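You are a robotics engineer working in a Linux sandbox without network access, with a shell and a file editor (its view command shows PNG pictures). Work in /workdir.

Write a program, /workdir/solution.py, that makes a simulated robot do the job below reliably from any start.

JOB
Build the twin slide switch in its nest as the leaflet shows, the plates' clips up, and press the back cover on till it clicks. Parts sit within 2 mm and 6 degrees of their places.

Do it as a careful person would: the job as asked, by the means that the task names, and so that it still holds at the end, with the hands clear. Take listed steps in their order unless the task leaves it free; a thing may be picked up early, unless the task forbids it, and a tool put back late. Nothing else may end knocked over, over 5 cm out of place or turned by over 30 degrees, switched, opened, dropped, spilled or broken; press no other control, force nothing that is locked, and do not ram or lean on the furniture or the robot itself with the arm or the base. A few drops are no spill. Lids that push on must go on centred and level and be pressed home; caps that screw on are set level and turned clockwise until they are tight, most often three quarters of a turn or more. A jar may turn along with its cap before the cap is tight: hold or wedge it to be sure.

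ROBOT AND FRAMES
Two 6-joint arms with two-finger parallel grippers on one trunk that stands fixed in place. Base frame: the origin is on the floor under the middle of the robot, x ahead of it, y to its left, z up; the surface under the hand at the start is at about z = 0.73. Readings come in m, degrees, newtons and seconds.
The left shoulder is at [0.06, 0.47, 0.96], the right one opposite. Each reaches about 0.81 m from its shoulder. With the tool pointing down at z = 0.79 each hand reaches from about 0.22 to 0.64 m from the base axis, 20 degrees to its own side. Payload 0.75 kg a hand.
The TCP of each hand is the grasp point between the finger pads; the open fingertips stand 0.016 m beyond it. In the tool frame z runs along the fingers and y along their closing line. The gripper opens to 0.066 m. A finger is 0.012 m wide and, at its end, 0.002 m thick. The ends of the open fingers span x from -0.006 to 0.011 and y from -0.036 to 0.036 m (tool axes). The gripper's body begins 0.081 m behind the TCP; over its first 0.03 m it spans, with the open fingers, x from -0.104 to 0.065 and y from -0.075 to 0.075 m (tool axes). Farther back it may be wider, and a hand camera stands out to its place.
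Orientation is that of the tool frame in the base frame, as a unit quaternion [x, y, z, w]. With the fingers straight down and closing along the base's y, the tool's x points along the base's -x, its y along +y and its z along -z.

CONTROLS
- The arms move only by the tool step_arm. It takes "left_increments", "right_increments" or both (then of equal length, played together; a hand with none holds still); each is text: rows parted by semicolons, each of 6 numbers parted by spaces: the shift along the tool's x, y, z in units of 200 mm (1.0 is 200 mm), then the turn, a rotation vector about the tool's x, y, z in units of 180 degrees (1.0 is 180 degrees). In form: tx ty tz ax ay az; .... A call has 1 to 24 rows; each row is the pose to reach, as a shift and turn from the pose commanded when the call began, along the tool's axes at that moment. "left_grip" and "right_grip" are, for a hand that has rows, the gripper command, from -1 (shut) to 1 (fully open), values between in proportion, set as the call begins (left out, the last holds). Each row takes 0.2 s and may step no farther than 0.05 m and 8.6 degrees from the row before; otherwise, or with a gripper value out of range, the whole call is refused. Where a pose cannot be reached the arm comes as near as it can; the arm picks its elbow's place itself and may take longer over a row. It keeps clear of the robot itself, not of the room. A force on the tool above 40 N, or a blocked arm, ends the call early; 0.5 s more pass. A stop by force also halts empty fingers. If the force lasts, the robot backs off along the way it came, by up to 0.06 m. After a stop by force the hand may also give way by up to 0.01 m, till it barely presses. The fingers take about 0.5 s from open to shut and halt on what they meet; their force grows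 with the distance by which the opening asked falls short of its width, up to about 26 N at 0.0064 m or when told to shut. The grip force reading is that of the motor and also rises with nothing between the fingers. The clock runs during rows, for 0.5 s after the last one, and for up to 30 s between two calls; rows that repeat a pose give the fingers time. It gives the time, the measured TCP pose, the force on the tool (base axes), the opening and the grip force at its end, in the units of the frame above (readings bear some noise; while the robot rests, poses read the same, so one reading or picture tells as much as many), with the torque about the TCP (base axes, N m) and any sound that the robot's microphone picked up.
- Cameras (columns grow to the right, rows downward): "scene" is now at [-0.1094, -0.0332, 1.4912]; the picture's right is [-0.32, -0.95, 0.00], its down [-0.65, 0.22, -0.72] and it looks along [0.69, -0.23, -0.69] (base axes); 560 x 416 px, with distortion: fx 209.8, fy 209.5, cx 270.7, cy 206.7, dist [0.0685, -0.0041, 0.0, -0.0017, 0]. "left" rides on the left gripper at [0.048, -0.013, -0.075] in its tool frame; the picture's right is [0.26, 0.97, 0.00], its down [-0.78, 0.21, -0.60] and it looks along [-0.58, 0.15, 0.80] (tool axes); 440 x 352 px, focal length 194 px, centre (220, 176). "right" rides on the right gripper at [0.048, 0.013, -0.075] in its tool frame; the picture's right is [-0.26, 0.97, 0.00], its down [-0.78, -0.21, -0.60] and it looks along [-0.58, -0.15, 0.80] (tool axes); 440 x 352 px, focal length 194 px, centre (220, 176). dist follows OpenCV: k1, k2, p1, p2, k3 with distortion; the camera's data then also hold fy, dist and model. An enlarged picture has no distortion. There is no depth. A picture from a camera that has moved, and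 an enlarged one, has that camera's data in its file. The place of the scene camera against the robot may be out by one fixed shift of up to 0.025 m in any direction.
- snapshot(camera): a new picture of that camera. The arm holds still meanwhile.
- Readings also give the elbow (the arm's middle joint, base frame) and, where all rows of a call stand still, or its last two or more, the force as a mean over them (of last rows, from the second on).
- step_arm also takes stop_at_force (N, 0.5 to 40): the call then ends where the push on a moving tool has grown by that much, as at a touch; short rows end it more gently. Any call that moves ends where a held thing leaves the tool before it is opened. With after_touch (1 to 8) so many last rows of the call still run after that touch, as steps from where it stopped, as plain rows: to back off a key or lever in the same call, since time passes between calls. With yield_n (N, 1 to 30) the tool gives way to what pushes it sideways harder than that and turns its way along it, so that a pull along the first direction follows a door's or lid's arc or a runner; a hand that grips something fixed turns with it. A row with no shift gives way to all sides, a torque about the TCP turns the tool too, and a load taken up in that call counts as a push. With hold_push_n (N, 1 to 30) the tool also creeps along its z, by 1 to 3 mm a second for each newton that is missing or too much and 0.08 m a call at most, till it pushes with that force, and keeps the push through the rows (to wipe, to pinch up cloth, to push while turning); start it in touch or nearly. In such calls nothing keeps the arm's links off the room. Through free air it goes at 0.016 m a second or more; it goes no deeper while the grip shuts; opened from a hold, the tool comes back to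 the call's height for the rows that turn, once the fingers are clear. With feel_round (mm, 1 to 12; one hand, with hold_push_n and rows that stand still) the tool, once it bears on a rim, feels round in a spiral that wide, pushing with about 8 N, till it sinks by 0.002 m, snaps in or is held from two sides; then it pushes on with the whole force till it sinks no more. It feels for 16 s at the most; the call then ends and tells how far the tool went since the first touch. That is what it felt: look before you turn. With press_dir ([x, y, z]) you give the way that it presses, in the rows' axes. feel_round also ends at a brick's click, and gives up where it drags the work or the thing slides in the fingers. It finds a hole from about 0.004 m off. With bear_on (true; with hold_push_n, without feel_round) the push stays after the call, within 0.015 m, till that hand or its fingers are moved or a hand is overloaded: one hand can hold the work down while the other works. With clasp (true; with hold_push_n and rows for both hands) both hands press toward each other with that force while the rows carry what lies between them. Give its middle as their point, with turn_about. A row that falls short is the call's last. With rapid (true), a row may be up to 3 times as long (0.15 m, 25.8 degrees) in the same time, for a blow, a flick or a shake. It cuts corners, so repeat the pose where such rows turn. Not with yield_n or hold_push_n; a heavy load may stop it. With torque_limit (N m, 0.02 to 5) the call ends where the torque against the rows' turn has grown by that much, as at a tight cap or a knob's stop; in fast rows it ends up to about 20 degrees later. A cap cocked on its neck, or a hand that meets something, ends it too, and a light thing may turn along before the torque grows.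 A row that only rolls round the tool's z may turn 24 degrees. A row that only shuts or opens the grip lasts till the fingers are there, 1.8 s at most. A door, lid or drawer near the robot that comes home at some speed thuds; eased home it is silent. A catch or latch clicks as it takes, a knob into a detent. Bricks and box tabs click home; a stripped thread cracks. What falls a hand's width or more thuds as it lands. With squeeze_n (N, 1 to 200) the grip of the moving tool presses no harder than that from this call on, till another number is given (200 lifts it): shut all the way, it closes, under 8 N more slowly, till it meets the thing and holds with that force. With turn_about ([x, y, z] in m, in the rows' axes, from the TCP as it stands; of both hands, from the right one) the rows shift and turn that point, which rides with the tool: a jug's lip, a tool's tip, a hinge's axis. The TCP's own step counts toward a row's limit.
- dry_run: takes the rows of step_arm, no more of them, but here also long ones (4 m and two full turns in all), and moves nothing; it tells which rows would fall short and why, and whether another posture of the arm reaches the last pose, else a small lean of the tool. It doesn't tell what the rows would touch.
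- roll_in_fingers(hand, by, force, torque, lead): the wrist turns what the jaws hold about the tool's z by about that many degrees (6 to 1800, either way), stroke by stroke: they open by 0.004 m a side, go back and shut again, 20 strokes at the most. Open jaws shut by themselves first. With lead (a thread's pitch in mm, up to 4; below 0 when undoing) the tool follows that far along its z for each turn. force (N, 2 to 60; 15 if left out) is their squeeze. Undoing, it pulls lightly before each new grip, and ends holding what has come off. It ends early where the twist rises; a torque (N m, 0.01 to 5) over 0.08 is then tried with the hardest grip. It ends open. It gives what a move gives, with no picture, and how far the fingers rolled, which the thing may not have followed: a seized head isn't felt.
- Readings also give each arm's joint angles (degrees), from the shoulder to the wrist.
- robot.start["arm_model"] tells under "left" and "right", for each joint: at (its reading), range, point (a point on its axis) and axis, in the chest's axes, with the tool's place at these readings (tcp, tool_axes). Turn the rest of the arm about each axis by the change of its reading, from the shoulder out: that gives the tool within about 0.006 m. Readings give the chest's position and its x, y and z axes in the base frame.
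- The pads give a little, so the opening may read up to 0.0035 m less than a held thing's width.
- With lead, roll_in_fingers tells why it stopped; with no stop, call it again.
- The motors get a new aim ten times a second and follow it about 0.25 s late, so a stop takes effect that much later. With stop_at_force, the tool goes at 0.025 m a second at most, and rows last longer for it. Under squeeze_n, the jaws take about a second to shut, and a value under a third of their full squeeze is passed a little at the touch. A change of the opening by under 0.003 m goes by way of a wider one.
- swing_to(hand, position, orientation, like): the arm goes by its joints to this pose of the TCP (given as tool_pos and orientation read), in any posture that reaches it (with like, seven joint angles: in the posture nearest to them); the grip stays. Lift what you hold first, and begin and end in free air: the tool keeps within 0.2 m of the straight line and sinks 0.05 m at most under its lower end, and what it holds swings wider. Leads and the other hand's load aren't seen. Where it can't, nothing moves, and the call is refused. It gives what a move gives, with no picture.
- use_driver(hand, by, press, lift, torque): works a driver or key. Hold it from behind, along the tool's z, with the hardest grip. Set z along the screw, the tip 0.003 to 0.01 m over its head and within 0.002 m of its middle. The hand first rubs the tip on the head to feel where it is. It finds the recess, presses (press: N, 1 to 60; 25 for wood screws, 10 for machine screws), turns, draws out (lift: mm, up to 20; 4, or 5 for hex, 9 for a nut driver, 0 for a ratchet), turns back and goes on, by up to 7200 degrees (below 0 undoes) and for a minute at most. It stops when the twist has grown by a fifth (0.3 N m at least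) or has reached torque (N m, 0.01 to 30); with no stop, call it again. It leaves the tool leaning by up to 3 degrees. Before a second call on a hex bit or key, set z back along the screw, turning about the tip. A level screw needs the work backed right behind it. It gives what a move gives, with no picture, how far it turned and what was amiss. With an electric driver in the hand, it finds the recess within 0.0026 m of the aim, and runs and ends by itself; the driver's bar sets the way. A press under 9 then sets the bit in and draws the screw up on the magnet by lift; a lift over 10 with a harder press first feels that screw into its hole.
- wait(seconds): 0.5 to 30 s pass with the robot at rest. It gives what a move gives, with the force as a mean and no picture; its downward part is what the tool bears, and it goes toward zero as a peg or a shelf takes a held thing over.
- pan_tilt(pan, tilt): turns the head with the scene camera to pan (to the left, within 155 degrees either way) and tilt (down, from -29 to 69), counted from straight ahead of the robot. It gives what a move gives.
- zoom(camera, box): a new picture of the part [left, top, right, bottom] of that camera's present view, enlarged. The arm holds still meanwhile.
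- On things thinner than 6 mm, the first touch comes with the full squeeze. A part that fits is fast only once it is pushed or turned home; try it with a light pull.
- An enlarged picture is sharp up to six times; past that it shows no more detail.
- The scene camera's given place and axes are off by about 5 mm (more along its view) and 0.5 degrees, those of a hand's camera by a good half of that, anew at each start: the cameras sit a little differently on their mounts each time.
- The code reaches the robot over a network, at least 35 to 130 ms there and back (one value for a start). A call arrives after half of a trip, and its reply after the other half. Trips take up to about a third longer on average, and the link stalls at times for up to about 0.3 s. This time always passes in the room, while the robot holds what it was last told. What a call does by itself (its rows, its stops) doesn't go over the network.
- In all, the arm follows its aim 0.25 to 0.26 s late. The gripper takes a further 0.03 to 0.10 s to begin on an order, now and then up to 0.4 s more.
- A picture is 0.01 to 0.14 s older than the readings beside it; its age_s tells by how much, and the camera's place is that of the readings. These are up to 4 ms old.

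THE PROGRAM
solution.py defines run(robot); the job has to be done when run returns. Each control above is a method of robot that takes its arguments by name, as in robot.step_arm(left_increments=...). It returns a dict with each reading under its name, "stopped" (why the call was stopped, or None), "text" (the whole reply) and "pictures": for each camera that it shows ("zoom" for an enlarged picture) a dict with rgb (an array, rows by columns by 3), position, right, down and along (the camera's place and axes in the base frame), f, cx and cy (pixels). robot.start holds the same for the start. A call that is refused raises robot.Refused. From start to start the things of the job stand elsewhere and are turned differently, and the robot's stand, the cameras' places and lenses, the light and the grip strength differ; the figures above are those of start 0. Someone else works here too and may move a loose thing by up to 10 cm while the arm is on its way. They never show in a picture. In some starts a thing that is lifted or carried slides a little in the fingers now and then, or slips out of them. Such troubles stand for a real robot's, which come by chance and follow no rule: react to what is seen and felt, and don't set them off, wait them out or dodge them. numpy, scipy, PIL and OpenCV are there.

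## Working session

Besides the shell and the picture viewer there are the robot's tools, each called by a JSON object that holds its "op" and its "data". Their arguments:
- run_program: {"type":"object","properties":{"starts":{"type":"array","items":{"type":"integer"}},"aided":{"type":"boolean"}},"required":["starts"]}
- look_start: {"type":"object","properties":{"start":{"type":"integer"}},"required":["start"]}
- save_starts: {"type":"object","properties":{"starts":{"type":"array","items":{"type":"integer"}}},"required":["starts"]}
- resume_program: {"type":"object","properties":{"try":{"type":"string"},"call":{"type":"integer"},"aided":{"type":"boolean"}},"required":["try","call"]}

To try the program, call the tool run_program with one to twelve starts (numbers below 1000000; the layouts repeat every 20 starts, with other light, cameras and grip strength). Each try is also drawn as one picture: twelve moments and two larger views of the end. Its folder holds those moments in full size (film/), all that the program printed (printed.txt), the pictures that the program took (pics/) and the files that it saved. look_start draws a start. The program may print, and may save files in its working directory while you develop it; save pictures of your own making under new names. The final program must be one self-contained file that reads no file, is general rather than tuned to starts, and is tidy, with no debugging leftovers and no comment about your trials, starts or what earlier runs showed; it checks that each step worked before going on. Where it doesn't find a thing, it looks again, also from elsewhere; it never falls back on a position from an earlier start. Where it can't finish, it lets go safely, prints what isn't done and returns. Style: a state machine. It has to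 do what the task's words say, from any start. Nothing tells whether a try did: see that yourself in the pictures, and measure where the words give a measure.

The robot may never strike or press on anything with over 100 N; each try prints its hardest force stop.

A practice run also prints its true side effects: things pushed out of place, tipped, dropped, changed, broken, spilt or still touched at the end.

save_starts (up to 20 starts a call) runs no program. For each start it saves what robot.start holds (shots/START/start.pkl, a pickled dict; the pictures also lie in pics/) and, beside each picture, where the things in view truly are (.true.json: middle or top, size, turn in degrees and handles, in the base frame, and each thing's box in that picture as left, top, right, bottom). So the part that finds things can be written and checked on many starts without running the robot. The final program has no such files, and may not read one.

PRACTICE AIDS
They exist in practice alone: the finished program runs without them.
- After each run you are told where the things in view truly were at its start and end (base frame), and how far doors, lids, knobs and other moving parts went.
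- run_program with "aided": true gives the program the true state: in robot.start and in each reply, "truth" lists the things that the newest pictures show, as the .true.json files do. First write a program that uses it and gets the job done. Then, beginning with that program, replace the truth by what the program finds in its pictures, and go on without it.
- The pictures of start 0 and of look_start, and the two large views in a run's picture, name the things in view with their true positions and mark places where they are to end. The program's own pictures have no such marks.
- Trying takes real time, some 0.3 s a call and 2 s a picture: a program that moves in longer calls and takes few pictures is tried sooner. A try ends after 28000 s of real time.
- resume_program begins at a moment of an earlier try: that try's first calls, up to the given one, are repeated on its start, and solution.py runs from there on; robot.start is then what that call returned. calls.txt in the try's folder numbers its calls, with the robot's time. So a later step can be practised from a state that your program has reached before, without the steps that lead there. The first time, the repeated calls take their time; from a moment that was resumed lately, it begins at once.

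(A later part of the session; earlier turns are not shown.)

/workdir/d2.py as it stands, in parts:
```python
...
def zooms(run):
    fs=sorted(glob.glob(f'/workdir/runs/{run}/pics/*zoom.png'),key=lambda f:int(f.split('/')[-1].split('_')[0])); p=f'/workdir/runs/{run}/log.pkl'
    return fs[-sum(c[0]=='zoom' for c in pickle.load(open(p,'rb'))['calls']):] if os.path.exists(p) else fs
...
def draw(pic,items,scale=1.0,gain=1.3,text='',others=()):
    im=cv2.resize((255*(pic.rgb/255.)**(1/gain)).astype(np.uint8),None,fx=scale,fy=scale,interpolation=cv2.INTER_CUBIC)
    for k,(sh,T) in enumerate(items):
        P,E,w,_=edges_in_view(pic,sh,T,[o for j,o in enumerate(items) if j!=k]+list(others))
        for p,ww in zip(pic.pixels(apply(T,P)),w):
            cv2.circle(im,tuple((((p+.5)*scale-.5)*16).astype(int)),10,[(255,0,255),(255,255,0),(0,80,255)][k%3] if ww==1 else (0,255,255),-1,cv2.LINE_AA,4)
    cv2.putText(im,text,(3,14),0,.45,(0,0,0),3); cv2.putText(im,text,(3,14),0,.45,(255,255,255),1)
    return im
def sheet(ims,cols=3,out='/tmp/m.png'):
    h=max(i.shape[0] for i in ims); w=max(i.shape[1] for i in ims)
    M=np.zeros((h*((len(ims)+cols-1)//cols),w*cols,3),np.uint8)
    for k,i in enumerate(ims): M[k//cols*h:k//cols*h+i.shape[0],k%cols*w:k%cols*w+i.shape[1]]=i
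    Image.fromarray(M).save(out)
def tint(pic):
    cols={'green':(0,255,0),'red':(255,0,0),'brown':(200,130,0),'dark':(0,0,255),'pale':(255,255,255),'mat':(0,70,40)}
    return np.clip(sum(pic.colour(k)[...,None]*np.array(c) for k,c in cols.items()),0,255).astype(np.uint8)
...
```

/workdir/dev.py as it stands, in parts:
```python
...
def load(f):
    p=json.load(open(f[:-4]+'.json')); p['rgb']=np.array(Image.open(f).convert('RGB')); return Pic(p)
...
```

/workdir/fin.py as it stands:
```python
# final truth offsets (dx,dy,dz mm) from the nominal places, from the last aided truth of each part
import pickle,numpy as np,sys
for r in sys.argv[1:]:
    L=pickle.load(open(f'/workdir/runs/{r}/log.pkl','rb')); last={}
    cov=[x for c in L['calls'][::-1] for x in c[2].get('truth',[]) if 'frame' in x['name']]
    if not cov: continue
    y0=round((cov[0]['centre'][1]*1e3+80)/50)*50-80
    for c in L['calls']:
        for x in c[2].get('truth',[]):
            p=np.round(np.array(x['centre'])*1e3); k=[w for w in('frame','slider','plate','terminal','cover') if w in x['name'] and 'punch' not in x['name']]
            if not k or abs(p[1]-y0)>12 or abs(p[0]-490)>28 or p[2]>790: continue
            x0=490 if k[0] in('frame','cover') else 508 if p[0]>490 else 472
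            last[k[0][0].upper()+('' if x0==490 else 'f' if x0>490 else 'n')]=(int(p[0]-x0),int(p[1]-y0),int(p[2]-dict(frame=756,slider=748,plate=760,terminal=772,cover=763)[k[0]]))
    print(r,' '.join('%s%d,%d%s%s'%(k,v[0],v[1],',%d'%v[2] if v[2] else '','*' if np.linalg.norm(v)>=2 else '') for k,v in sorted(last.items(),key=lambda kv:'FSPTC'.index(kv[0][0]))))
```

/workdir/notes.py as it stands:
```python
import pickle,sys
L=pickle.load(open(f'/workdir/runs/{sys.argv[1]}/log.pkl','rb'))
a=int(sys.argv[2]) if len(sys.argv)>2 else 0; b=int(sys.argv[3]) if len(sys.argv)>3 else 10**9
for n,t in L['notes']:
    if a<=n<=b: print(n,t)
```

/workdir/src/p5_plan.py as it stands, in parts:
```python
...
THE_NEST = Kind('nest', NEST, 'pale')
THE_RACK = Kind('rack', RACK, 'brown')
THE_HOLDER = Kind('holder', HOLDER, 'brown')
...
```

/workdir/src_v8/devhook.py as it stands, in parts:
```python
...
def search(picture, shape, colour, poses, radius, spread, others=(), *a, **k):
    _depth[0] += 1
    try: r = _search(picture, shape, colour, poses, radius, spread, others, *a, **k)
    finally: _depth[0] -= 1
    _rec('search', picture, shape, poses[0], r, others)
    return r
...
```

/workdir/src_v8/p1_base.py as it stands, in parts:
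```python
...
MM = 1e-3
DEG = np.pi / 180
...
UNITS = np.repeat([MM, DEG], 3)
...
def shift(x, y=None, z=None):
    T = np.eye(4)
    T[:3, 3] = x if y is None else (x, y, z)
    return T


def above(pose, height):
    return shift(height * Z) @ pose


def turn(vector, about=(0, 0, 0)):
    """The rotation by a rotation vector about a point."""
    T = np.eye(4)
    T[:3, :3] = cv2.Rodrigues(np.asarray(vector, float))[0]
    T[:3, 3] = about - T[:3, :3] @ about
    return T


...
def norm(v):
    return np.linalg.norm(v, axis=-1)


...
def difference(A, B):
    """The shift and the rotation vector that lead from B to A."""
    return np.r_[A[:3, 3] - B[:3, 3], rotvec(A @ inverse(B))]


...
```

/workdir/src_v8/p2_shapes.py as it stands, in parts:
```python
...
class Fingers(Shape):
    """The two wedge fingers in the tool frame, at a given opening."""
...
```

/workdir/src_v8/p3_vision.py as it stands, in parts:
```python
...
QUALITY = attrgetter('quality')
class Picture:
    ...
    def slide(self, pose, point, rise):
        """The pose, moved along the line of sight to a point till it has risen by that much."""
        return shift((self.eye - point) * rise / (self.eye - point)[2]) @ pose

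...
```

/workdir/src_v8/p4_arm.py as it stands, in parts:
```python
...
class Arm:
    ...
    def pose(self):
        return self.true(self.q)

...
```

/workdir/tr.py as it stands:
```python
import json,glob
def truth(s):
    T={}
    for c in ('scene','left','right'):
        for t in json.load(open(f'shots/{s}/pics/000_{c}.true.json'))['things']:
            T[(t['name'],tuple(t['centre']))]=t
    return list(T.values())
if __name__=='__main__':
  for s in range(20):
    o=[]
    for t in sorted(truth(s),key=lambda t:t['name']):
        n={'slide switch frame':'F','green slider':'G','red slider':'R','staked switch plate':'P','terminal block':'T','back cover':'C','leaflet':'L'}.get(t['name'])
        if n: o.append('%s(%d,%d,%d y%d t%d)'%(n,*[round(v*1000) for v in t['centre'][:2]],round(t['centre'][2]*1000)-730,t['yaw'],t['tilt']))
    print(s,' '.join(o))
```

```bash
cd /workdir; python3 fin.py $(ls runs | grep -E '^035_'); python3 notes.py 035_start61219 0 140 | cut -c1-210 | grep -v -E "bias|learn|candidate|swing end|sink miss" | sed -n 1,110p
```

```text
035_start50101 F1,-1 Sf1,0 Sn1,-1 Pf0,-1 Pn1,-1 Tf0,-1 Tn1,0 C1,-1
035_start51202 F0,0 Sf0,0 Sn0,0 Pf0,1 Pn0,0 Tf0,0 Tn1,0 C0,0
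035_start52303 F1,0 Sf0,1 Sn0,1 Pf0,1 Pn1,1 Tf1,1 Tn0,1 C1,0
035_start53405 F1,-1 Sf1,-1 Sn1,0 Pf0,-2* Pn1,0 Tf0,-1 Tn0,-1 C1,-1
035_start54506 F0,-1 Sn0,0 Sf0,-1 Pf0,0 Pn0,0 Tf0,-1 Tn0,0 C0,-1
035_start55607 F1,-1 Sf1,0 Sn0,0 Pf0,0 Pn1,0 Tf0,0 Tn1,0 C1,-1
035_start56710 F0,-1 Sf0,-1 Sn0,-1 Pf0,-1 Pn1,0 Tf0,0 Tn1,0 C0,-1
035_start57812 F1,0 Sf1,0 Sn0,0 Pf0,1 Pn1,1 Tf0,1 Tn1,0 C1,0
035_start58914 F0,-1 Sf1,-1 Sn1,0 Pf0,0 Pn1,0 Tf0,-1 Tn1,-1 C0,-1
035_start59017 F1,-1 Sf1,0 Sn0,-1 Pf0,0 Pn0,-1 Tf0,0 Tn0,0 C1,-1
035_start60118 F-1,0 Sf-1,-1,1
035_start61219 F-1,-5,3*
0 PREPARE t=0
6 SURVEY t=4
20   found nes[511 -84 739] rac[ 515 -212  737] hol[519 153 738] bac[ 532 -388  743] fra[433  17 740] ter[ 608 -135  739] ter[ 419 -226  739] red[526  59 742] gre[396 177 742] swi[ 542 -229  746] swi[ 501 -217 
20 ORIENT t=22
24   fixture nest q 0.22 seen 0.97 far 0.34 [-15.16   1.28   3.76] spread [18.96 18.46 10.11  1.82  2.03  3.58]
24   review | dropped
27   fixture holder q 0.02 seen 1.00 far 0.85 [-10.49 -11.43  -5.26] spread [8.54 8.55 1.91 1.02 0.85 3.34]
27   review | dropped
33   fixture nest q 0.03 seen 0.94 far 0.47 [-26.13  11.83  11.19] spread [17.97 18.23  7.78  1.8   1.76  2.22]
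33   review ter[ 600 -128  739] | dropped ter[ 608 -135  739]
36   fixture rack q 0.32 seen 0.82 far 0.85 [ -0.23   1.32 -10.52] spread [6.35 6.14 1.25 0.94 0.91 3.04]
36 SCOUT t=91
36 CHOOSE t=91
36   part frame pick cost 0.6 right lean 5 (on part 5) width 54 open 66 q [ 57.  63.  43.  -3.  71. -91.]
36 APPROACH t=91
40   located q 0.62 [445.7   8.3 733.6] yaw 62 tilt 2 options 0.35/0.62 0.20/0.40
40   pick cost 2.7 right lean 5 (on part 5) width 54 open 66 q [ 56.  61.  47.  -3.  66. -96.]
40 GRIP t=100
43     near 0.43 far 0.74 apart 1.30 [-0.1   0.53 -4.58 -5.19  2.53  0.16]
43   low look q 0.74 [-1.24  0.73 -4.58 -5.1   2.53  0.56]
45   lower_to miss [ 0.22  1.15  0.66  0.38 -0.3   0.15] q [ 56.  70.  31.  -4.  79. -97.] travel [-0.25  2.88 -1.8   0.76 -0.74 -0.6 ]
47   gap 57.599999999999994 of 54.0
47 TROUBLE the fingers missed the frame
47 RECOVER t=110
51 CHOOSE t=116
51   part frame pick cost 15.9 right lean 1 (on part 5) width 59 open 66 q [ 53.  59.  52.   2.  64. -11.]
51 APPROACH t=116
54   located q 0.83 [442.    8.3 728.4] yaw 63 tilt 3 options 0.56/0.83 0.36/0.36 0.56/0.83
54   pick cost 20.4 right lean 2 (on part 5) width 59 open 66 q [ 54.  57.  56.   2.  61. -11.]
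54 GRIP t=122
57     near 0.76 far 0.77 apart 0.04 [ 0.03  0.01 -0.06  0.14  0.22  0.06]
57   low look q 0.76 [ 0.91  1.89 -0.44  0.11  0.27 -0.05]
59   lower_to miss [ 0.12 -0.18  0.45  0.29  0.21  0.12] q [ 53.  58.  55.   3.  61. -11.] travel [ 0.25  2.79 -1.4  -0.82 -0.69  0.6 ]
61   gap 57.7 of 58.6
61 LIFT t=133
64     near 0.57 far 0.72 apart 0.36 [ 0.    0.    0.   -1.77  0.67 -0.19]
64   in hand q 0.57 moved [-0.96 -0.35 -0.62 -0.38 -1.9   0.25] gap 57.7
64 CARRY t=138
65 SET_DOWN t=143
67     near 0.76 far 0.77 apart 0.05 [ 0.   -0.    0.   -0.08  0.22 -0.05]
67   in hand q 0.76 moved [-0.23 -0.01 -0.03  0.09  1.62  0.15] gap 57.7
69   lower_to miss [-0.27  0.32  0.35 -0.11  0.11 -0.04] q [67. 45. 78. -4. 52. 69.] travel [-0.25  2.93 -1.2   0.81 -0.68 -0.66]
71   FELT bench at -1.9
74 CHOOSE t=153
74   part frame pick cost 0.0 right lean 0 (on part 0) width 54 open 66 q [ 64.  48.  72.   2.  56. -28.]
74 APPROACH t=153
77   located q 0.76 [327.7  -1.2 732.1] yaw -0 tilt 4 options 0.45/0.72 0.30/0.50 0.49/0.76
77   pick cost 5.0 right lean 1 (on part 5) width 54 open 66 q [ 64.  48.  75.   1.  52. -27.]
77 GRIP t=160
80     near 0.58 far 0.67 apart 0.24 [ 0.12  0.03 -0.5   1.05  0.95  0.26]
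80   low look q 0.58 [ 0.57  1.91 -0.69  0.18  0.13 -0.4 ]
82   lower_to miss [ 0.65  0.06  1.09  0.27  0.08 -0.15] q [ 64.  48.  74.   2.  52. -27.] travel [ 0.25  2.88 -1.2  -0.83 -0.8   0.68]
84   gap 52.9 of 54.0
84 LIFT t=172
87     near 0.68 far 0.69 apart 0.02 [ 0.   -0.    0.    0.08  0.15  0.05]
87   in hand q 0.68 moved [-0.56  0.02  0.57 -1.22 -0.98 -0.33] gap 52.9
87 CARRY t=176
88 ALIGN t=181
90     near 0.66 far 0.69 apart 0.08 [ 0.    0.    0.    0.56 -0.14  0.07]
90   in hand q 0.66 moved [-0.01 -0.01 -0.01 -0.04 -0.06 -0.03] gap 52.9
90   fixture nest q 0.20 seen 0.48 far 0.38 [ 9.39 -0.77 -4.69] spread [1.8  1.94 1.98 1.42 1.49 1.02]
93     near 0.68 far 0.70 apart 0.05 [ 0.    0.    0.    0.38 -0.03  0.02]
93   in hand q 0.68 moved [-0.01 -0.01  0.   -0.03 -0.06 -0.02] gap 52.9
93   fixture nest q 0.20 seen 0.49 far 0.45 [ 7.73 -6.84  4.24] spread [2.94 3.04 3.31 2.44 2.56 1.68]
97   lower_to miss [ 0.21  0.41 -0.18  0.07  0.02 -0.04] q [43. 54. 55. -2. 67. 40.] travel [ 0.25  3.32 -2.4  -0.77  0.8   0.6 ]
99     near 0.72 far 0.73 apart 0.07 [0.   0.   0.   0.52 0.12 0.03]
99   in hand q 0.72 moved [-0.   -0.02  0.01 -0.05 -0.01  0.  ] gap 52.9
99   fixture nest q 0.36 seen 0.48 far 0.36 [-0.16 -0.05  0.04] spread [1.19 1.61 1.76 1.82 1.35 0.63]
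99 INSERT t=195
101   lower_to miss [-0.14 -0.94  0.2   0.18  0.05 -0.02] q [42. 54. 56. -1. 65. 39.] travel [ 0.25  3.31 -2.4  -0.79  0.77  0.6 ]
102   FELT [ 1.6  -0.02 -0.8  -0.41 -0.42 -0.06]
102 RELEASE t=199
105 INSPECT t=204
107   fixture nest q 0.44 seen 0.95 far 0.45 [ 0.36 -0.39 -0.29] spread [1.34 1.27 1.38 1.52 0.99 0.58]
107     near 0.29 far 0.35 apart 1.20 [-1.57 -0.49  1.71 -3.36 -4.18 -0.49]
107   SEATED frame q 0.29 [-1.04 -0.89 -0.01 -0.01 -0.07 -0.39]
107 CHOOSE t=206
107   part frame pick cost 0.0 right lean 0 (on part 0) width 54 open 66 q [  42.   56.   53.    3.   69. -143.]
107 APPROACH t=206
111   fixture nest q 0.31 seen 0.74 far 0.50 [ 2.35 -1.9  -7.34] spread [1.14 1.17 1.16 1.11 0.73 0.51]
111   located q 0.38 [509.2 -85.5 755.7] yaw 96 tilt 0 options 0.14/0.41 0.11/0.31 0.15/0.35 0.38/0.38 0.29/0.29 0.11/0.38
114   review ter[467 112 738] ter[444 150 739] red[508  50 742] swi[ 516 -207  738] | dropped ter[ 600 -128  739] ter[ 419 -226  739] red[526  59 742] swi[ 501 -217  746]
114 SURVEY t=226
127   found nes[510 -85 739] rac[ 515 -212  737] hol[514 148 738] swi[ 516 -207  738] swi[ 542 -229  746] bac[ 532 -388  743] ter[ 608 -135  739] ter[ 419 -226  739] red[526  59 742] gre[396 177 742]
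127 SCOUT t=243
131   review ter[ 586 -126  739] ter[ 535 -181  745] swi[ 537 -217  743] | dropped swi[ 542 -229  746] ter[ 608 -135  739] ter[ 419 -226  739]
134   review ter[ 417 -199  739] | dropped ter[ 535 -181  745]
137   review red[524  61 742] | dropped red[526  59 742]
140   review ter[448 164 738] gre[381 172 742] | dropped ter[ 586 -126  739] gre[396 177 742]
```

```bash
cd /workdir && cat multi.py | head -40; python3 notes.py 035_start61219 20 40 | cut -c1-250 | grep -E "bias|learn"; python3 multi.py 035_61219@24 035_61219@27 035_61219@33 035_61219@36 035_61219@40 035_61219@107
```

```text
# python3 multi.py RUN@tag ... : overlays from several runs (best-quality fit of each shape)
from d2 import *
def sh(n): return Fingers(n[1]) if isinstance(n,tuple) else globals()[n]
ims=[]; W=int(os.environ.get('W',420)); G=float(os.environ.get('G',1.3))
for a in sys.argv[1:]:
    run,tag=a.split('@'); tag=int(tag); run=run if 'start' in run else run.replace('_','_start'); L=pickle.load(open(f'runs/{run}/log.pkl','rb'))
    Zs=dict(zip([n for n,c in enumerate(L['calls']) if c[0]=='zoom'],zooms(run)))
    pic=load(Zs[tag]); rs=[r for r in L['fits'] if r['tag']==tag]
    fits={str(r['shape']):r for r in (rs if os.environ.get('LAST') else sorted(rs,key=lambda r:r['q']))} if not os.environ.get('RAW') else {}
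    im=(255*(pic.rgb/255.)**(1/G)).astype(np.uint8); s=W/im.shape[1]; im=cv2.resize(im,None,fx=s,fy=s,interpolation=cv2.INTER_CUBIC); txt=a[4:]
    for k,r in enumerate(fits.values()):
        pic.pose=r['cam']; others=[(sh(n),T) for n,T in r['others']]
        P,E,w,_=edges_in_view(pic,sh(r['shape']),r['pose'],others)
        for p in pic.pixels(apply(r['pose'],P)):
            cv2.circle(im,tuple((((p+.5)*s-.5)*16).astype(int)),10,[(255,0,255),(255,0,0),(0,255,255),(255,255,0)][k%4],-1,cv2.LINE_AA,4)
        txt+=' %s%.2f'%(str(r['shape'])[:2],r['q'])
    cv2.putText(im,txt,(3,14),0,.45,(0,0,0),3); cv2.putText(im,txt,(3,14),0,.45,(255,255,255),1); ims.append(im)
if os.path.exists('/tmp/m.png'): os.remove('/tmp/m.png')
sheet(ims,min(len(ims),int(os.environ.get('C',1700//W))))
24   learn left [17.7  -0.32 -6.77 -1.5   4.23 -4.37] chi 11 sd [6.01 6.   0.93 0.94 0.82 3.03]
24     bias [ 0.21  0.33  0.33 -3.2   0.6  -0.55] [23.92  0.99 -0.06]
27   learn left [11.26 13.    5.5   1.36 -2.32 -4.19] chi 30 sd [6.   6.   0.85 1.36 0.76 3.01]
27     bias [-0.13  0.04 -0.06 -1.57  1.99 -1.41] [29.87  3.08  0.38]
33   learn right [ 29.19 -10.13 -12.79  -6.08   4.06  -1.06] chi 21 sd [0.77 0.76 0.95 1.11 1.14 0.6 ]
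33     bias [-0.41  0.71  0.94 -1.85  2.25  0.73] [35.79 10.99 -0.02]
36   learn right [-1.03 -2.83 10.75  0.05 -1.29 -3.79] chi 80 sd [6.   6.   0.9  1.45 0.83 3.01]
```

View /tmp/m.png

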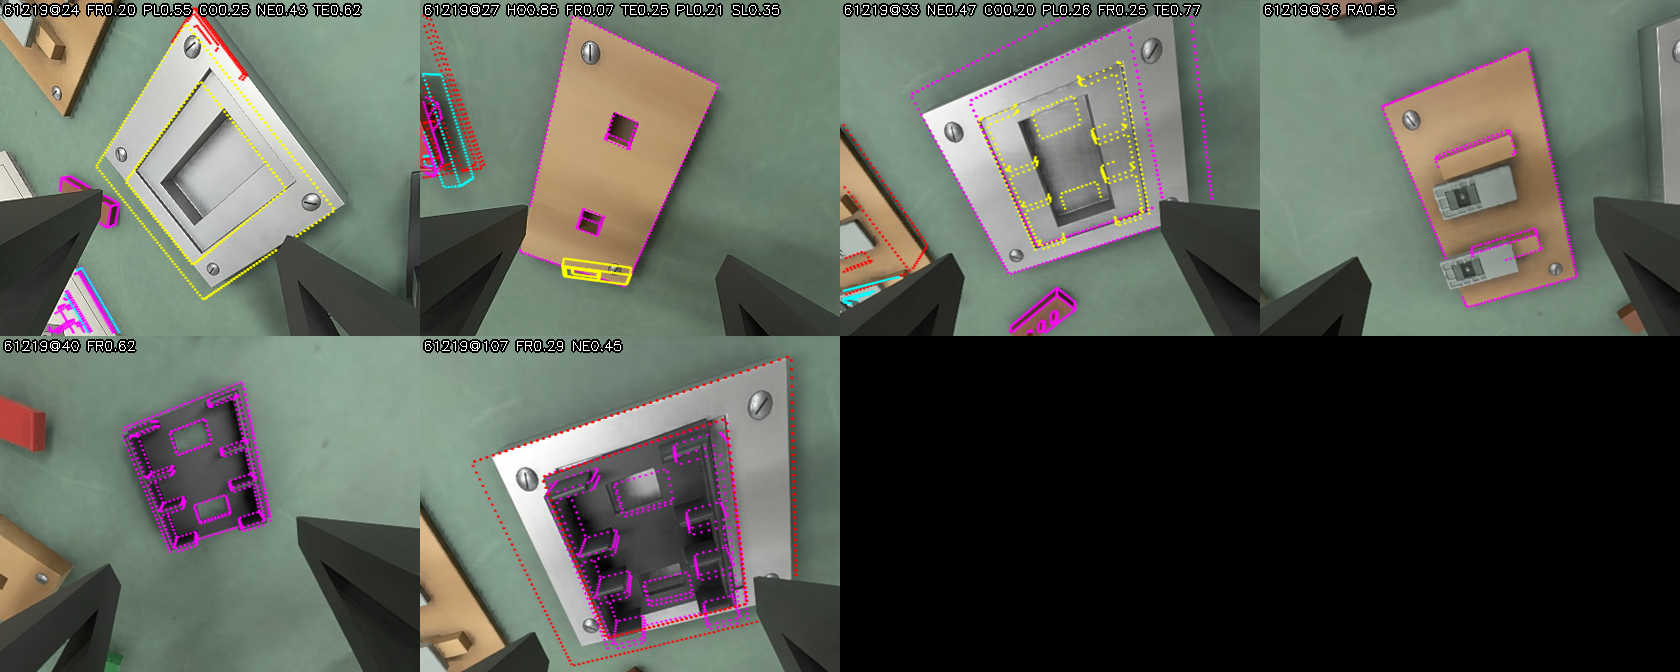

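```bash
cd /workdir && python3 - <<'E'
import pickle,numpy as np
np.set_printoptions(precision=3,suppress=True,linewidth=200)
L=pickle.load(open('runs/035_start61219/log.pkl','rb'))
for r in L['fits']:
    if r['shape']=='NEST' and r['tag']<34: print(r['tag'],r['kind'],'q %.2f'%r['q'],r['pose'][:3,3],np.degrees(np.arctan2(r['pose'][1,0],r['pose'][0,0])).round())
# nest qualities across runs: scene and first hand looks
import glob
for f in sorted(glob.glob('runs/03[2-5]_*/log.pkl')):
    L=pickle.load(open(f,'rb'))
    s=[r for r in L['fits'] if r['shape']=='NEST' and r['kind']=='search']
    sc=max((r for r in s if r['tag']<21),key=lambda r:r['q'])
    n=[t for i,t in L['notes'] if t.startswith('  fixture')]
    q=np.array([max(float(t.split('q ')[1].split()[0]),float(t.split('far ')[1].split()[0])) for t in n])
    print(f[5:19],'scene %.2f'%sc['q'],'first',[t.split()[1][0]+t.split('far ')[1].split()[0] for t in n[:4]],'min later',np.sort(q[4:])[:4])
E
```

```text
14 search q 0.93 [ 0.495 -0.081  0.75 ] 90.0
24 search q 0.34 [ 0.494 -0.083  0.737] -86.0
24 search q 0.22 [ 0.51  -0.084  0.733] -88.0
24 fit q 0.43 [ 0.508 -0.084  0.73 ] -85.0
33 search q 0.47 [ 0.48  -0.073  0.743] -84.0
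33 search q 0.03 [ 0.506 -0.085  0.732] -83.0
33 fit q 0.41 [ 0.508 -0.084  0.73 ] -85.0
032_start15516 scene 0.90 first ['n0.92', 'h0.83', 'n0.97', 'r0.79'] min later [0.64 0.65 0.65 0.65]
032_start20100 scene 0.90 first ['n0.92', 'h0.86', 'n0.96', 'r0.67'] min later [0.61 0.62 0.62 0.64]
032_start21201 scene 0.78 first ['n0.74', 'h0.86', 'n0.72', 'r0.52'] min later [0.57 0.58 0.58 0.58]
032_start22303 scene 0.83 first ['n0.92', 'h0.83', 'n0.95', 'r0.81'] min later [0.44 0.48 0.49 0.5 ]
032_start23406 scene 0.86 first ['n0.77', 'h0.85', 'n0.68', 'r0.71'] min later [0.54 0.54 0.58 0.58]
032_start24513 scene 0.87 first ['n0.67', 'h0.88', 'n0.91', 'r0.83'] min later [0.58 0.63 0.65 0.65]
032_start25618 scene 0.95 first ['n0.95', 'h0.86', 'n0.98', 'r0.82'] min later [0.44 0.55 0.63 0.64]
032_start26719 scene 0.86 first ['n0.53', 'h0.73', 'n0.96', 'r0.73'] min later [0.63 0.64 0.65 0.66]
033_start21201 scene 0.84 first ['n0.79', 'h0.85', 'n0.72', 'r0.41'] min later [0.59 0.61 0.61 0.62]
033_start23406 scene 0.84 first ['n0.76', 'h0.85', 'n0.68', 'r0.70'] min later [0.58 0.61 0.62 0.62]
033_start30010 scene 0.91 first ['n0.96', 'h0.86', 'n0.93', 'r0.73'] min later [0.57 0.58 0.59 0.6 ]
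033_start31014 scene 0.91 first ['n0.92', 'h0.85', 'n0.95', 'r0.85'] min later []
033_start32003 scene 0.96 first ['n0.95', 'h0.85', 'n0.96', 'r0.85'] min later []
033_start33008 scene 0.93 first ['n0.92', 'h0.85', 'n0.92', 'r0.86'] min later [0.61 0.64 0.7  0.71]
033_start34002 scene 0.83 first ['n0.95', 'h0.85', 'n0.91', 'r0.76'] min later [0.53 0.54 0.59 0.6 ]
033_start35007 scene 0.90 first ['n0.85', 'h0.87', 'n0.60', 'n0.54'] min later [0.64 0.67 0.74]
034_start40108 scene 0.89 first ['n0.90', 'h0.86', 'n0.91', 'r0.77'] min later [0.56 0.57 0.6  0.61]
034_start41216 scene 0.93 first ['n0.91', 'h0.83', 'n0.96', 'r0.83'] min later [0.53 0.61 0.62 0.62]
034_start42309 scene 0.93 first ['n0.96', 'h0.85', 'n0.95', 'r0.76'] min later [0.46 0.53 0.53 0.55]
034_start43413 scene 0.90 first ['n0.95', 'h0.85', 'n0.97', 'r0.79'] min later [0.59 0.64 0.65 0.66]
034_start44511 scene 0.93 first ['n0.97', 'h0.87', 'r0.82', 'n0.73'] min later [0.61 0.62 0.63 0.64]
034_start45604 scene 0.87 first ['n0.90', 'h0.84', 'n0.90', 'r0.82'] min later [0.56 0.61 0.62 0.64]
034_start46715 scene 0.86 first ['n0.95', 'h0.86', 'n0.92', 'r0.74'] min later [0.49 0.5  0.52 0.55]
034_start47800 scene 0.90 first ['n0.92', 'h0.83', 'n0.96', 'r0.83'] min later [0.48 0.57 0.6  0.61]
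035_start50101 scene 0.93 first ['n0.40', 'h0.87', 'n0.41', 'r0.44'] min later [0.29 0.33 0.36 0.46]
035_start51202 scene 0.86 first ['n0.96', 'h0.87', 'n0.96', 'r0.78'] min later [0.52 0.52 0.53 0.57]
035_start52303 scene 0.82 first ['n0.93', 'h0.85', 'n0.89', 'r0.79'] min later [0.52 0.56 0.6  0.62]
035_start53405 scene 0.80 first ['n0.78', 'h0.85', 'n0.80', 'r0.85'] min later [0.58 0.6  0.6  0.6 ]
035_start54506 scene 0.85 first ['n0.92', 'h0.82', 'n0.92', 'r0.76'] min later [0.59 0.62 0.64 0.64]
035_start55607 scene 0.88 first ['n0.89', 'h0.85', 'n0.89', 'r0.83'] min later [0.59 0.61 0.62 0.63]
035_start56710 scene 0.86 first ['n0.86', 'h0.83', 'n0.91', 'r0.78'] min later [0.48 0.54 0.56 0.56]
035_start57812 scene 0.86 first ['n0.93', 'h0.85', 'n0.96', 'r0.81'] min later [0.61 0.61 0.61 0.63]
035_start58914 scene 0.86 first ['n0.92', 'h0.83', 'n0.95', 'r0.81'] min later [0.42 0.48 0.5  0.56]
035_start59017 scene 0.91 first ['n0.90', 'h0.83', 'n0.93', 'r0.69'] min later [0.47 0.58 0.6  0.61]
035_start60118 scene 0.93 first ['n0.95', 'h0.84', 'n0.88', 'r0.79'] min later [0.59 0.68 0.69 0.77]
035_start61219 scene 0.93 first ['n0.34', 'h0.85', 'n0.47', 'r0.85'] min later [0.36 0.38 0.45 0.45]
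```

```bash
cd /workdir && cat d2.py thaw.py | head -90; python3 notes.py 035_start50101 20 40 | cut -c1-200 | grep -E "fixture|bias|learn|found"
```

```text
import os
def dbg(*a): pass
for _f in ('p1_base','p2_shapes','p3_vision','p4_arm','p5_plan','p6_job'):
    if os.path.exists(f'/workdir/src/{_f}.py'): exec(compile(open(f'/workdir/src/{_f}.py').read(),_f,'exec'))
import json,glob,pickle,time,sys
from PIL import Image
np.set_printoptions(precision=2, suppress=True, linewidth=200)
def raw(f):
    p=json.load(open(f[:-4]+'.json')); p['rgb']=np.array(Image.open(f).convert('RGB')); return p
def load(f): return Picture(raw(f))
def zooms(run):
    fs=sorted(glob.glob(f'/workdir/runs/{run}/pics/*zoom.png'),key=lambda f:int(f.split('/')[-1].split('_')[0])); p=f'/workdir/runs/{run}/log.pkl'
    return fs[-sum(c[0]=='zoom' for c in pickle.load(open(p,'rb'))['calls']):] if os.path.exists(p) else fs
class Stub:
    def __init__(s,run):
        s.L=pickle.load(open(f'/workdir/runs/{run}/log.pkl','rb')); s.start=dict(s.L['calls'][0][2],pictures={c:raw(f'/workdir/runs/{run}/pics/000_{c}.png') for c in('left','right','scene')})
def draw(pic,items,scale=1.0,gain=1.3,text='',others=()):
    im=cv2.resize((255*(pic.rgb/255.)**(1/gain)).astype(np.uint8),None,fx=scale,fy=scale,interpolation=cv2.INTER_CUBIC)
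    for k,(sh,T) in enumerate(items):
        P,E,w,_=edges_in_view(pic,sh,T,[o for j,o in enumerate(items) if j!=k]+list(others))
        for p,ww in zip(pic.pixels(apply(T,P)),w):
            cv2.circle(im,tuple((((p+.5)*scale-.5)*16).astype(int)),10,[(255,0,255),(255,255,0),(0,80,255)][k%3] if ww==1 else (0,255,255),-1,cv2.LINE_AA,4)
    cv2.putText(im,text,(3,14),0,.45,(0,0,0),3); cv2.putText(im,text,(3,14),0,.45,(255,255,255),1)
    return im
def sheet(ims,cols=3,out='/tmp/m.png'):
    h=max(i.shape[0] for i in ims); w=max(i.shape[1] for i in ims)
    M=np.zeros((h*((len(ims)+cols-1)//cols),w*cols,3),np.uint8)
    for k,i in enumerate(ims): M[k//cols*h:k//cols*h+i.shape[0],k%cols*w:k%cols*w+i.shape[1]]=i
    Image.fromarray(M).save(out)
def tint(pic):
    cols={'green':(0,255,0),'red':(255,0,0),'brown':(200,130,0),'dark':(0,0,255),'pale':(255,255,255),'mat':(0,70,40)}
    return np.clip(sum(pic.colour(k)[...,None]*np.array(c) for k,c in cols.items()),0,255).astype(np.uint8)
exec(open('/workdir/tr.py').read().split('if __name')[0])
from d2 import *
import d2,io,zlib
Pick.__new__.__defaults__=(0,)
def thaw(blob):
    class U(pickle.Unpickler):
        def persistent_load(s,k): return eval(k,vars(d2),{'robot':None})
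    return U(io.BytesIO(zlib.decompress(blob))).load()
def job_at(run,n,name=None):
    L=pickle.load(open(f'runs/{run}/log.pkl','rb')); return thaw([s for s in L['states'] if s[0]>=n and name in(None,s[1])][0][2])
exec(open('src/devjob.py').read().split('def show_pose')[1].join(['def show_pose','']).split("if globals().get('RESUME')")[0])
23   fixture nest q 0.24 seen 0.96 far 0.40 [-28.37  -2.51   0.45] spread [18.81 19.34  7.41  1.84  1.75  3.71]
23   learn left [29.86  5.46 -1.37  0.36 -1.1  -5.4 ] chi 5 sd [6.01 6.   0.78 1.03 1.01 3.01]
23     bias [ 0.1   0.11 -0.11  1.1  -0.51  1.59] [20.76  1.29 -0.06]
26   fixture holder q 0.87 seen 1.00 far 0.87 [ 0.03 -0.01 -0.14] spread [8.69 8.37 1.18 0.87 0.89 3.48]
26   learn left [-2.27  4.2   1.87  0.24 -0.23 -3.74] chi 4 sd [6.   6.   0.87 1.36 0.74 3.01]
26     bias [ 0.05  0.08 -0.27  1.7  -0.53  2.25] [17.9   1.8   0.17]
32   fixture nest q 0.17 seen 1.00 far 0.41 [-7.12  0.79  8.87] spread [17.79 17.09 10.79  1.8   2.12  1.87]
32   learn right [ 8.22 -1.87 -7.92 -1.51  3.21  2.1 ] chi 13 sd [0.73 0.71 0.72 0.74 0.6  0.48]
32     bias [ 0.49  0.03  0.31  2.4   2.13 -2.02] [24.86 -2.53  0.1 ]
35   fixture rack q 0.08 seen 0.93 far 0.44 [-8.83  3.06 -1.25] spread [6.34 6.22 1.4  0.75 0.7  3.05]
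35   learn right [ 9.2  -5.5   1.2   0.02  0.16 -3.49] chi 5 sd [6.01 6.01 0.96 2.39 1.   3.01]
35     bias [ 0.66 -0.04  0.19  1.91  2.51 -1.37] [26.54 -2.89  0.19]
```

```bash
cd /workdir && cat > t_first.py <<'E'
# first sightings of fixtures: python3 t_first.py RUN...
from d2 import *
def sh(n): return Fingers(n[1]) if isinstance(n,tuple) else globals()[n]
def cases(run,first=4):
    L=pickle.load(open(f'runs/{run}/log.pkl','rb'))
    Zs=dict(zip([n for n,c in enumerate(L['calls']) if c[0]=='zoom'],zooms(run)))
    for n,t in [x for x in L['notes'] if x[1].startswith('  fixture')][:first]:
        kind={'nest':THE_NEST,'rack':THE_RACK,'holder':THE_HOLDER}[t.split()[1]]
        r=[r for r in L['fits'] if r['tag']==n and r['kind']=='search' and r['shape']==kind.name.upper()][0]
        pic=load(Zs[n]); pic.pose=r['cam']
        yield n,pic,kind,r['start'],np.array(t.split('spread [')[1][:-1].split(),float),[(sh(a),T) for a,T in r['others']],r
if __name__=='__main__':
    rng=np.random.default_rng(0); ims=[]
    for run in sys.argv[1:]:
        for n,pic,kind,known,spread,others,r in cases(run):
            if r['q']>0.6: continue
            best=[]
            for k in range(25):
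                d=rng.normal(size=6)*spread*UNITS*[0,0,1.3,1.5,1.5,1.3]
                p=shift(d[:3])@turn(d[3:],known[:3,3])@known
                f=search(pic,kind.shape,kind.colour,[p],45*MM,2.5*spread,others,1)
                best.append(f)
            best.sort(key=lambda f:-f.quality)
            print(run,n,kind.name,'was %.2f'%r['q'],[round(f.quality,2) for f in best[:12]],difference(best[0].pose,known)/UNITS)
            ims+=[draw(pic,[(kind.shape,best[0].pose)],1,text='%s %d %.2f'%(run,n,best[0].quality)),tint(pic)]
    sheet(ims,4)
E
export OMP_NUM_THREADS=1 OPENBLAS_NUM_THREADS=1; time python3 t_first.py 035_start61219 035_start50101
```

```text
035_start61219 24 nest was 0.34 [np.float64(0.95), np.float64(0.64), np.float64(0.62), np.float64(0.57), np.float64(0.54), np.float64(0.48), np.float64(0.48), np.float64(0.47), np.float64(0.38), np.float64(0.35), np.float64(0.31), np.float64(0.3)] [-23.35  -1.39   3.3   -1.42   0.84   2.16]
035_start61219 33 nest was 0.47 [np.float64(0.48), np.float64(0.44), np.float64(0.44), np.float64(0.4), np.float64(0.28), np.float64(0.25), np.float64(0.19), np.float64(0.17), np.float64(0.15), np.float64(0.15), np.float64(0.14), np.float64(0.14)] [-27.98  10.83  11.97   7.19  -4.88   1.51]
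035_start50101 23 nest was 0.40 [np.float64(0.93), np.float64(0.45), np.float64(0.38), np.float64(0.37), np.float64(0.36), np.float64(0.35), np.float64(0.35), np.float64(0.28), np.float64(0.27), np.float64(0.24), np.float64(0.23), np.float64(0.2)] [-21.29  -4.8    1.08  -0.61   1.53   5.35]
035_start50101 32 nest was 0.41 [np.float64(0.97), np.float64(0.97), np.float64(0.97), np.float64(0.97), np.float64(0.97), np.float64(0.97), np.float64(0.76), np.float64(0.74), np.float64(0.62), np.float64(0.36), np.float64(0.33), np.float64(0.29)] [-17.48   1.95   7.26   1.58  -3.11  -2.1 ]
035_start50101 35 rack was 0.44 [np.float64(0.55), np.float64(0.53), np.float64(0.53), np.float64(0.51), np.float64(0.49), np.float64(0.48), np.float64(0.45), np.float64(0.44), np.float64(0.43), np.float64(0.43), np.float64(0.43), np.float64(0.42)] [-11.56   5.44  -1.68  -0.03   0.86   3.67]
real	0m30.507s
user	0m30.530s
sys	0m0.292s
```

View /tmp/m.png

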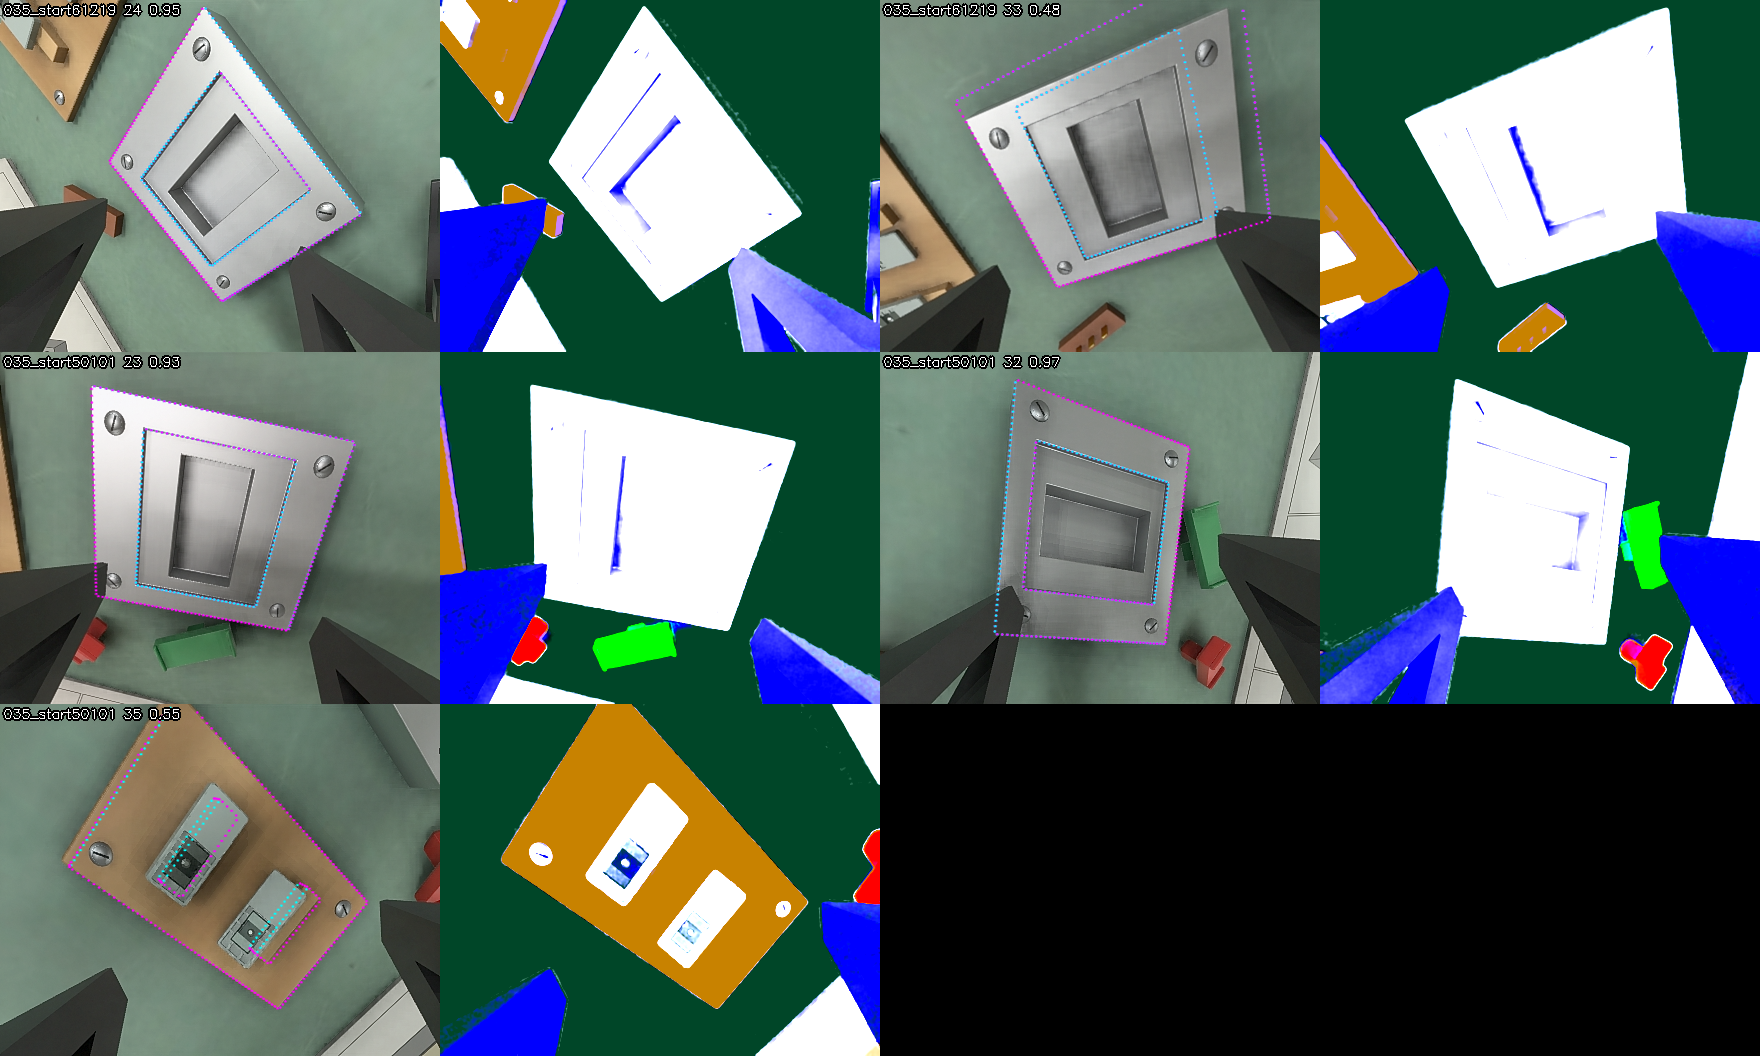

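```bash
cd /workdir && cat > t_first2.py <<'E'
from t_first import *
import itertools
def old(pic,kind,known,spread,lee,others):
    poses=[above(known,rise*spread[2]*MM)@turn(twist*spread[5]*DEG*Z) for rise in(0,-1,1) for twist in(0,-1,1)]
    return search(pic,kind.shape,kind.colour,poses,lee,2.5*spread,others)
def again(pic,kind,known,spread,lee,others):
    best=old(pic,kind,known,spread,lee,others)
    for k in range(2):
        if best.quality>0.8: break
        p=known.copy(); p[:2,3]=pic.slide(best.pose,best.pose[:3,3],known[2,3]-best.pose[2,3])[:2,3]
        best=max(best,old(pic,kind,p,spread,lee/2,others),key=QUALITY)
    return best
def grid(pic,kind,known,spread,lee,others,tries=8):
    steps=np.array(list(itertools.product((0,-1,1),repeat=4)))
    poses=[shift(s[:3]*spread[:3]*MM)@known@turn(s[3]*spread[5]*DEG*Z) for s in steps]
    return search(pic,kind.shape,kind.colour,poses,lee/2,2.5*spread,others,tries)
def gridagain(pic,kind,known,spread,lee,others):
    best=grid(pic,kind,known,spread,lee,others,5)
    p=known.copy(); p[:2,3]=pic.slide(best.pose,best.pose[:3,3],known[2,3]-best.pose[2,3])[:2,3]
    return max(best,old(pic,kind,p,spread,lee/2,others),key=QUALITY)
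if __name__=='__main__':
  part=int(sys.argv[1]); rng=np.random.default_rng(part)
  runs=sorted(r for r in os.listdir('runs') if r[:3] in('034','035'))[part::2]
  M=(old,again,grid,gridagain); res={m.__name__:[] for m in M}; tm={m.__name__:0 for m in M}
  for run in runs:
    for n,pic,kind,known,spread,others,r in cases(run):
        if r['q']<0.65 or spread[0]<12: continue
        for k in range(3):
            a=rng.uniform(0,7); d=np.r_[np.array([np.cos(a),np.sin(a)])*rng.uniform(10,35),rng.normal()*spread[2],rng.normal(size=3)*spread[3:]*1.2]*UNITS
            p=shift(d[:3])@turn(d[3:],r['pose'][:3,3])@r['pose']
            for m in M:
                t=time.time(); f=m(pic,kind,p,spread,40*MM,others); tm[m.__name__]+=time.time()-t
                res[m.__name__].append((norm(f.pose[:3,3]-r['pose'][:3,3])<3*MM,f.quality))
  for k,v in res.items():
    v=np.array(v); print(k,len(v),'ok',v[:,0].mean().round(2),'time',round(tm[k]/len(v),2),'q ok min',np.sort(v[v[:,0]==1,1])[:3],'q bad',np.sort(v[v[:,0]==0,1])[::-1][:8])
E
export OMP_NUM_THREADS=1 OPENBLAS_NUM_THREADS=1; (python3 t_first2.py 0 > /tmp/a.txt &  python3 t_first2.py 1 > /tmp/b.txt; wait); cat /tmp/a.txt /tmp/b.txt
```

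```text
old 54 ok 0.63 time 0.65 q ok min [0.51 0.6  0.82] q bad [0.62 0.6  0.56 0.55 0.48 0.47 0.46 0.45]
again 54 ok 0.98 time 0.89 q ok min [0.82 0.82 0.82] q bad [0.44]
grid 54 ok 0.96 time 1.13 q ok min [0.82 0.82 0.86] q bad [0.51 0.45]
gridagain 54 ok 1.0 time 1.39 q ok min [0.82 0.82 0.82] q bad []
old 54 ok 0.7 time 0.6 q ok min [0.54 0.64 0.65] q bad [0.57 0.49 0.48 0.48 0.45 0.41 0.38 0.38]
again 54 ok 0.93 time 0.89 q ok min [0.63 0.78 0.79] q bad [0.42 0.41 0.38 0.34]
grid 54 ok 0.96 time 1.12 q ok min [0.62 0.74 0.78] q bad [0.36 0.3 ]
gridagain 54 ok 0.98 time 1.38 q ok min [0.62 0.74 0.78] q bad [0.3]
```

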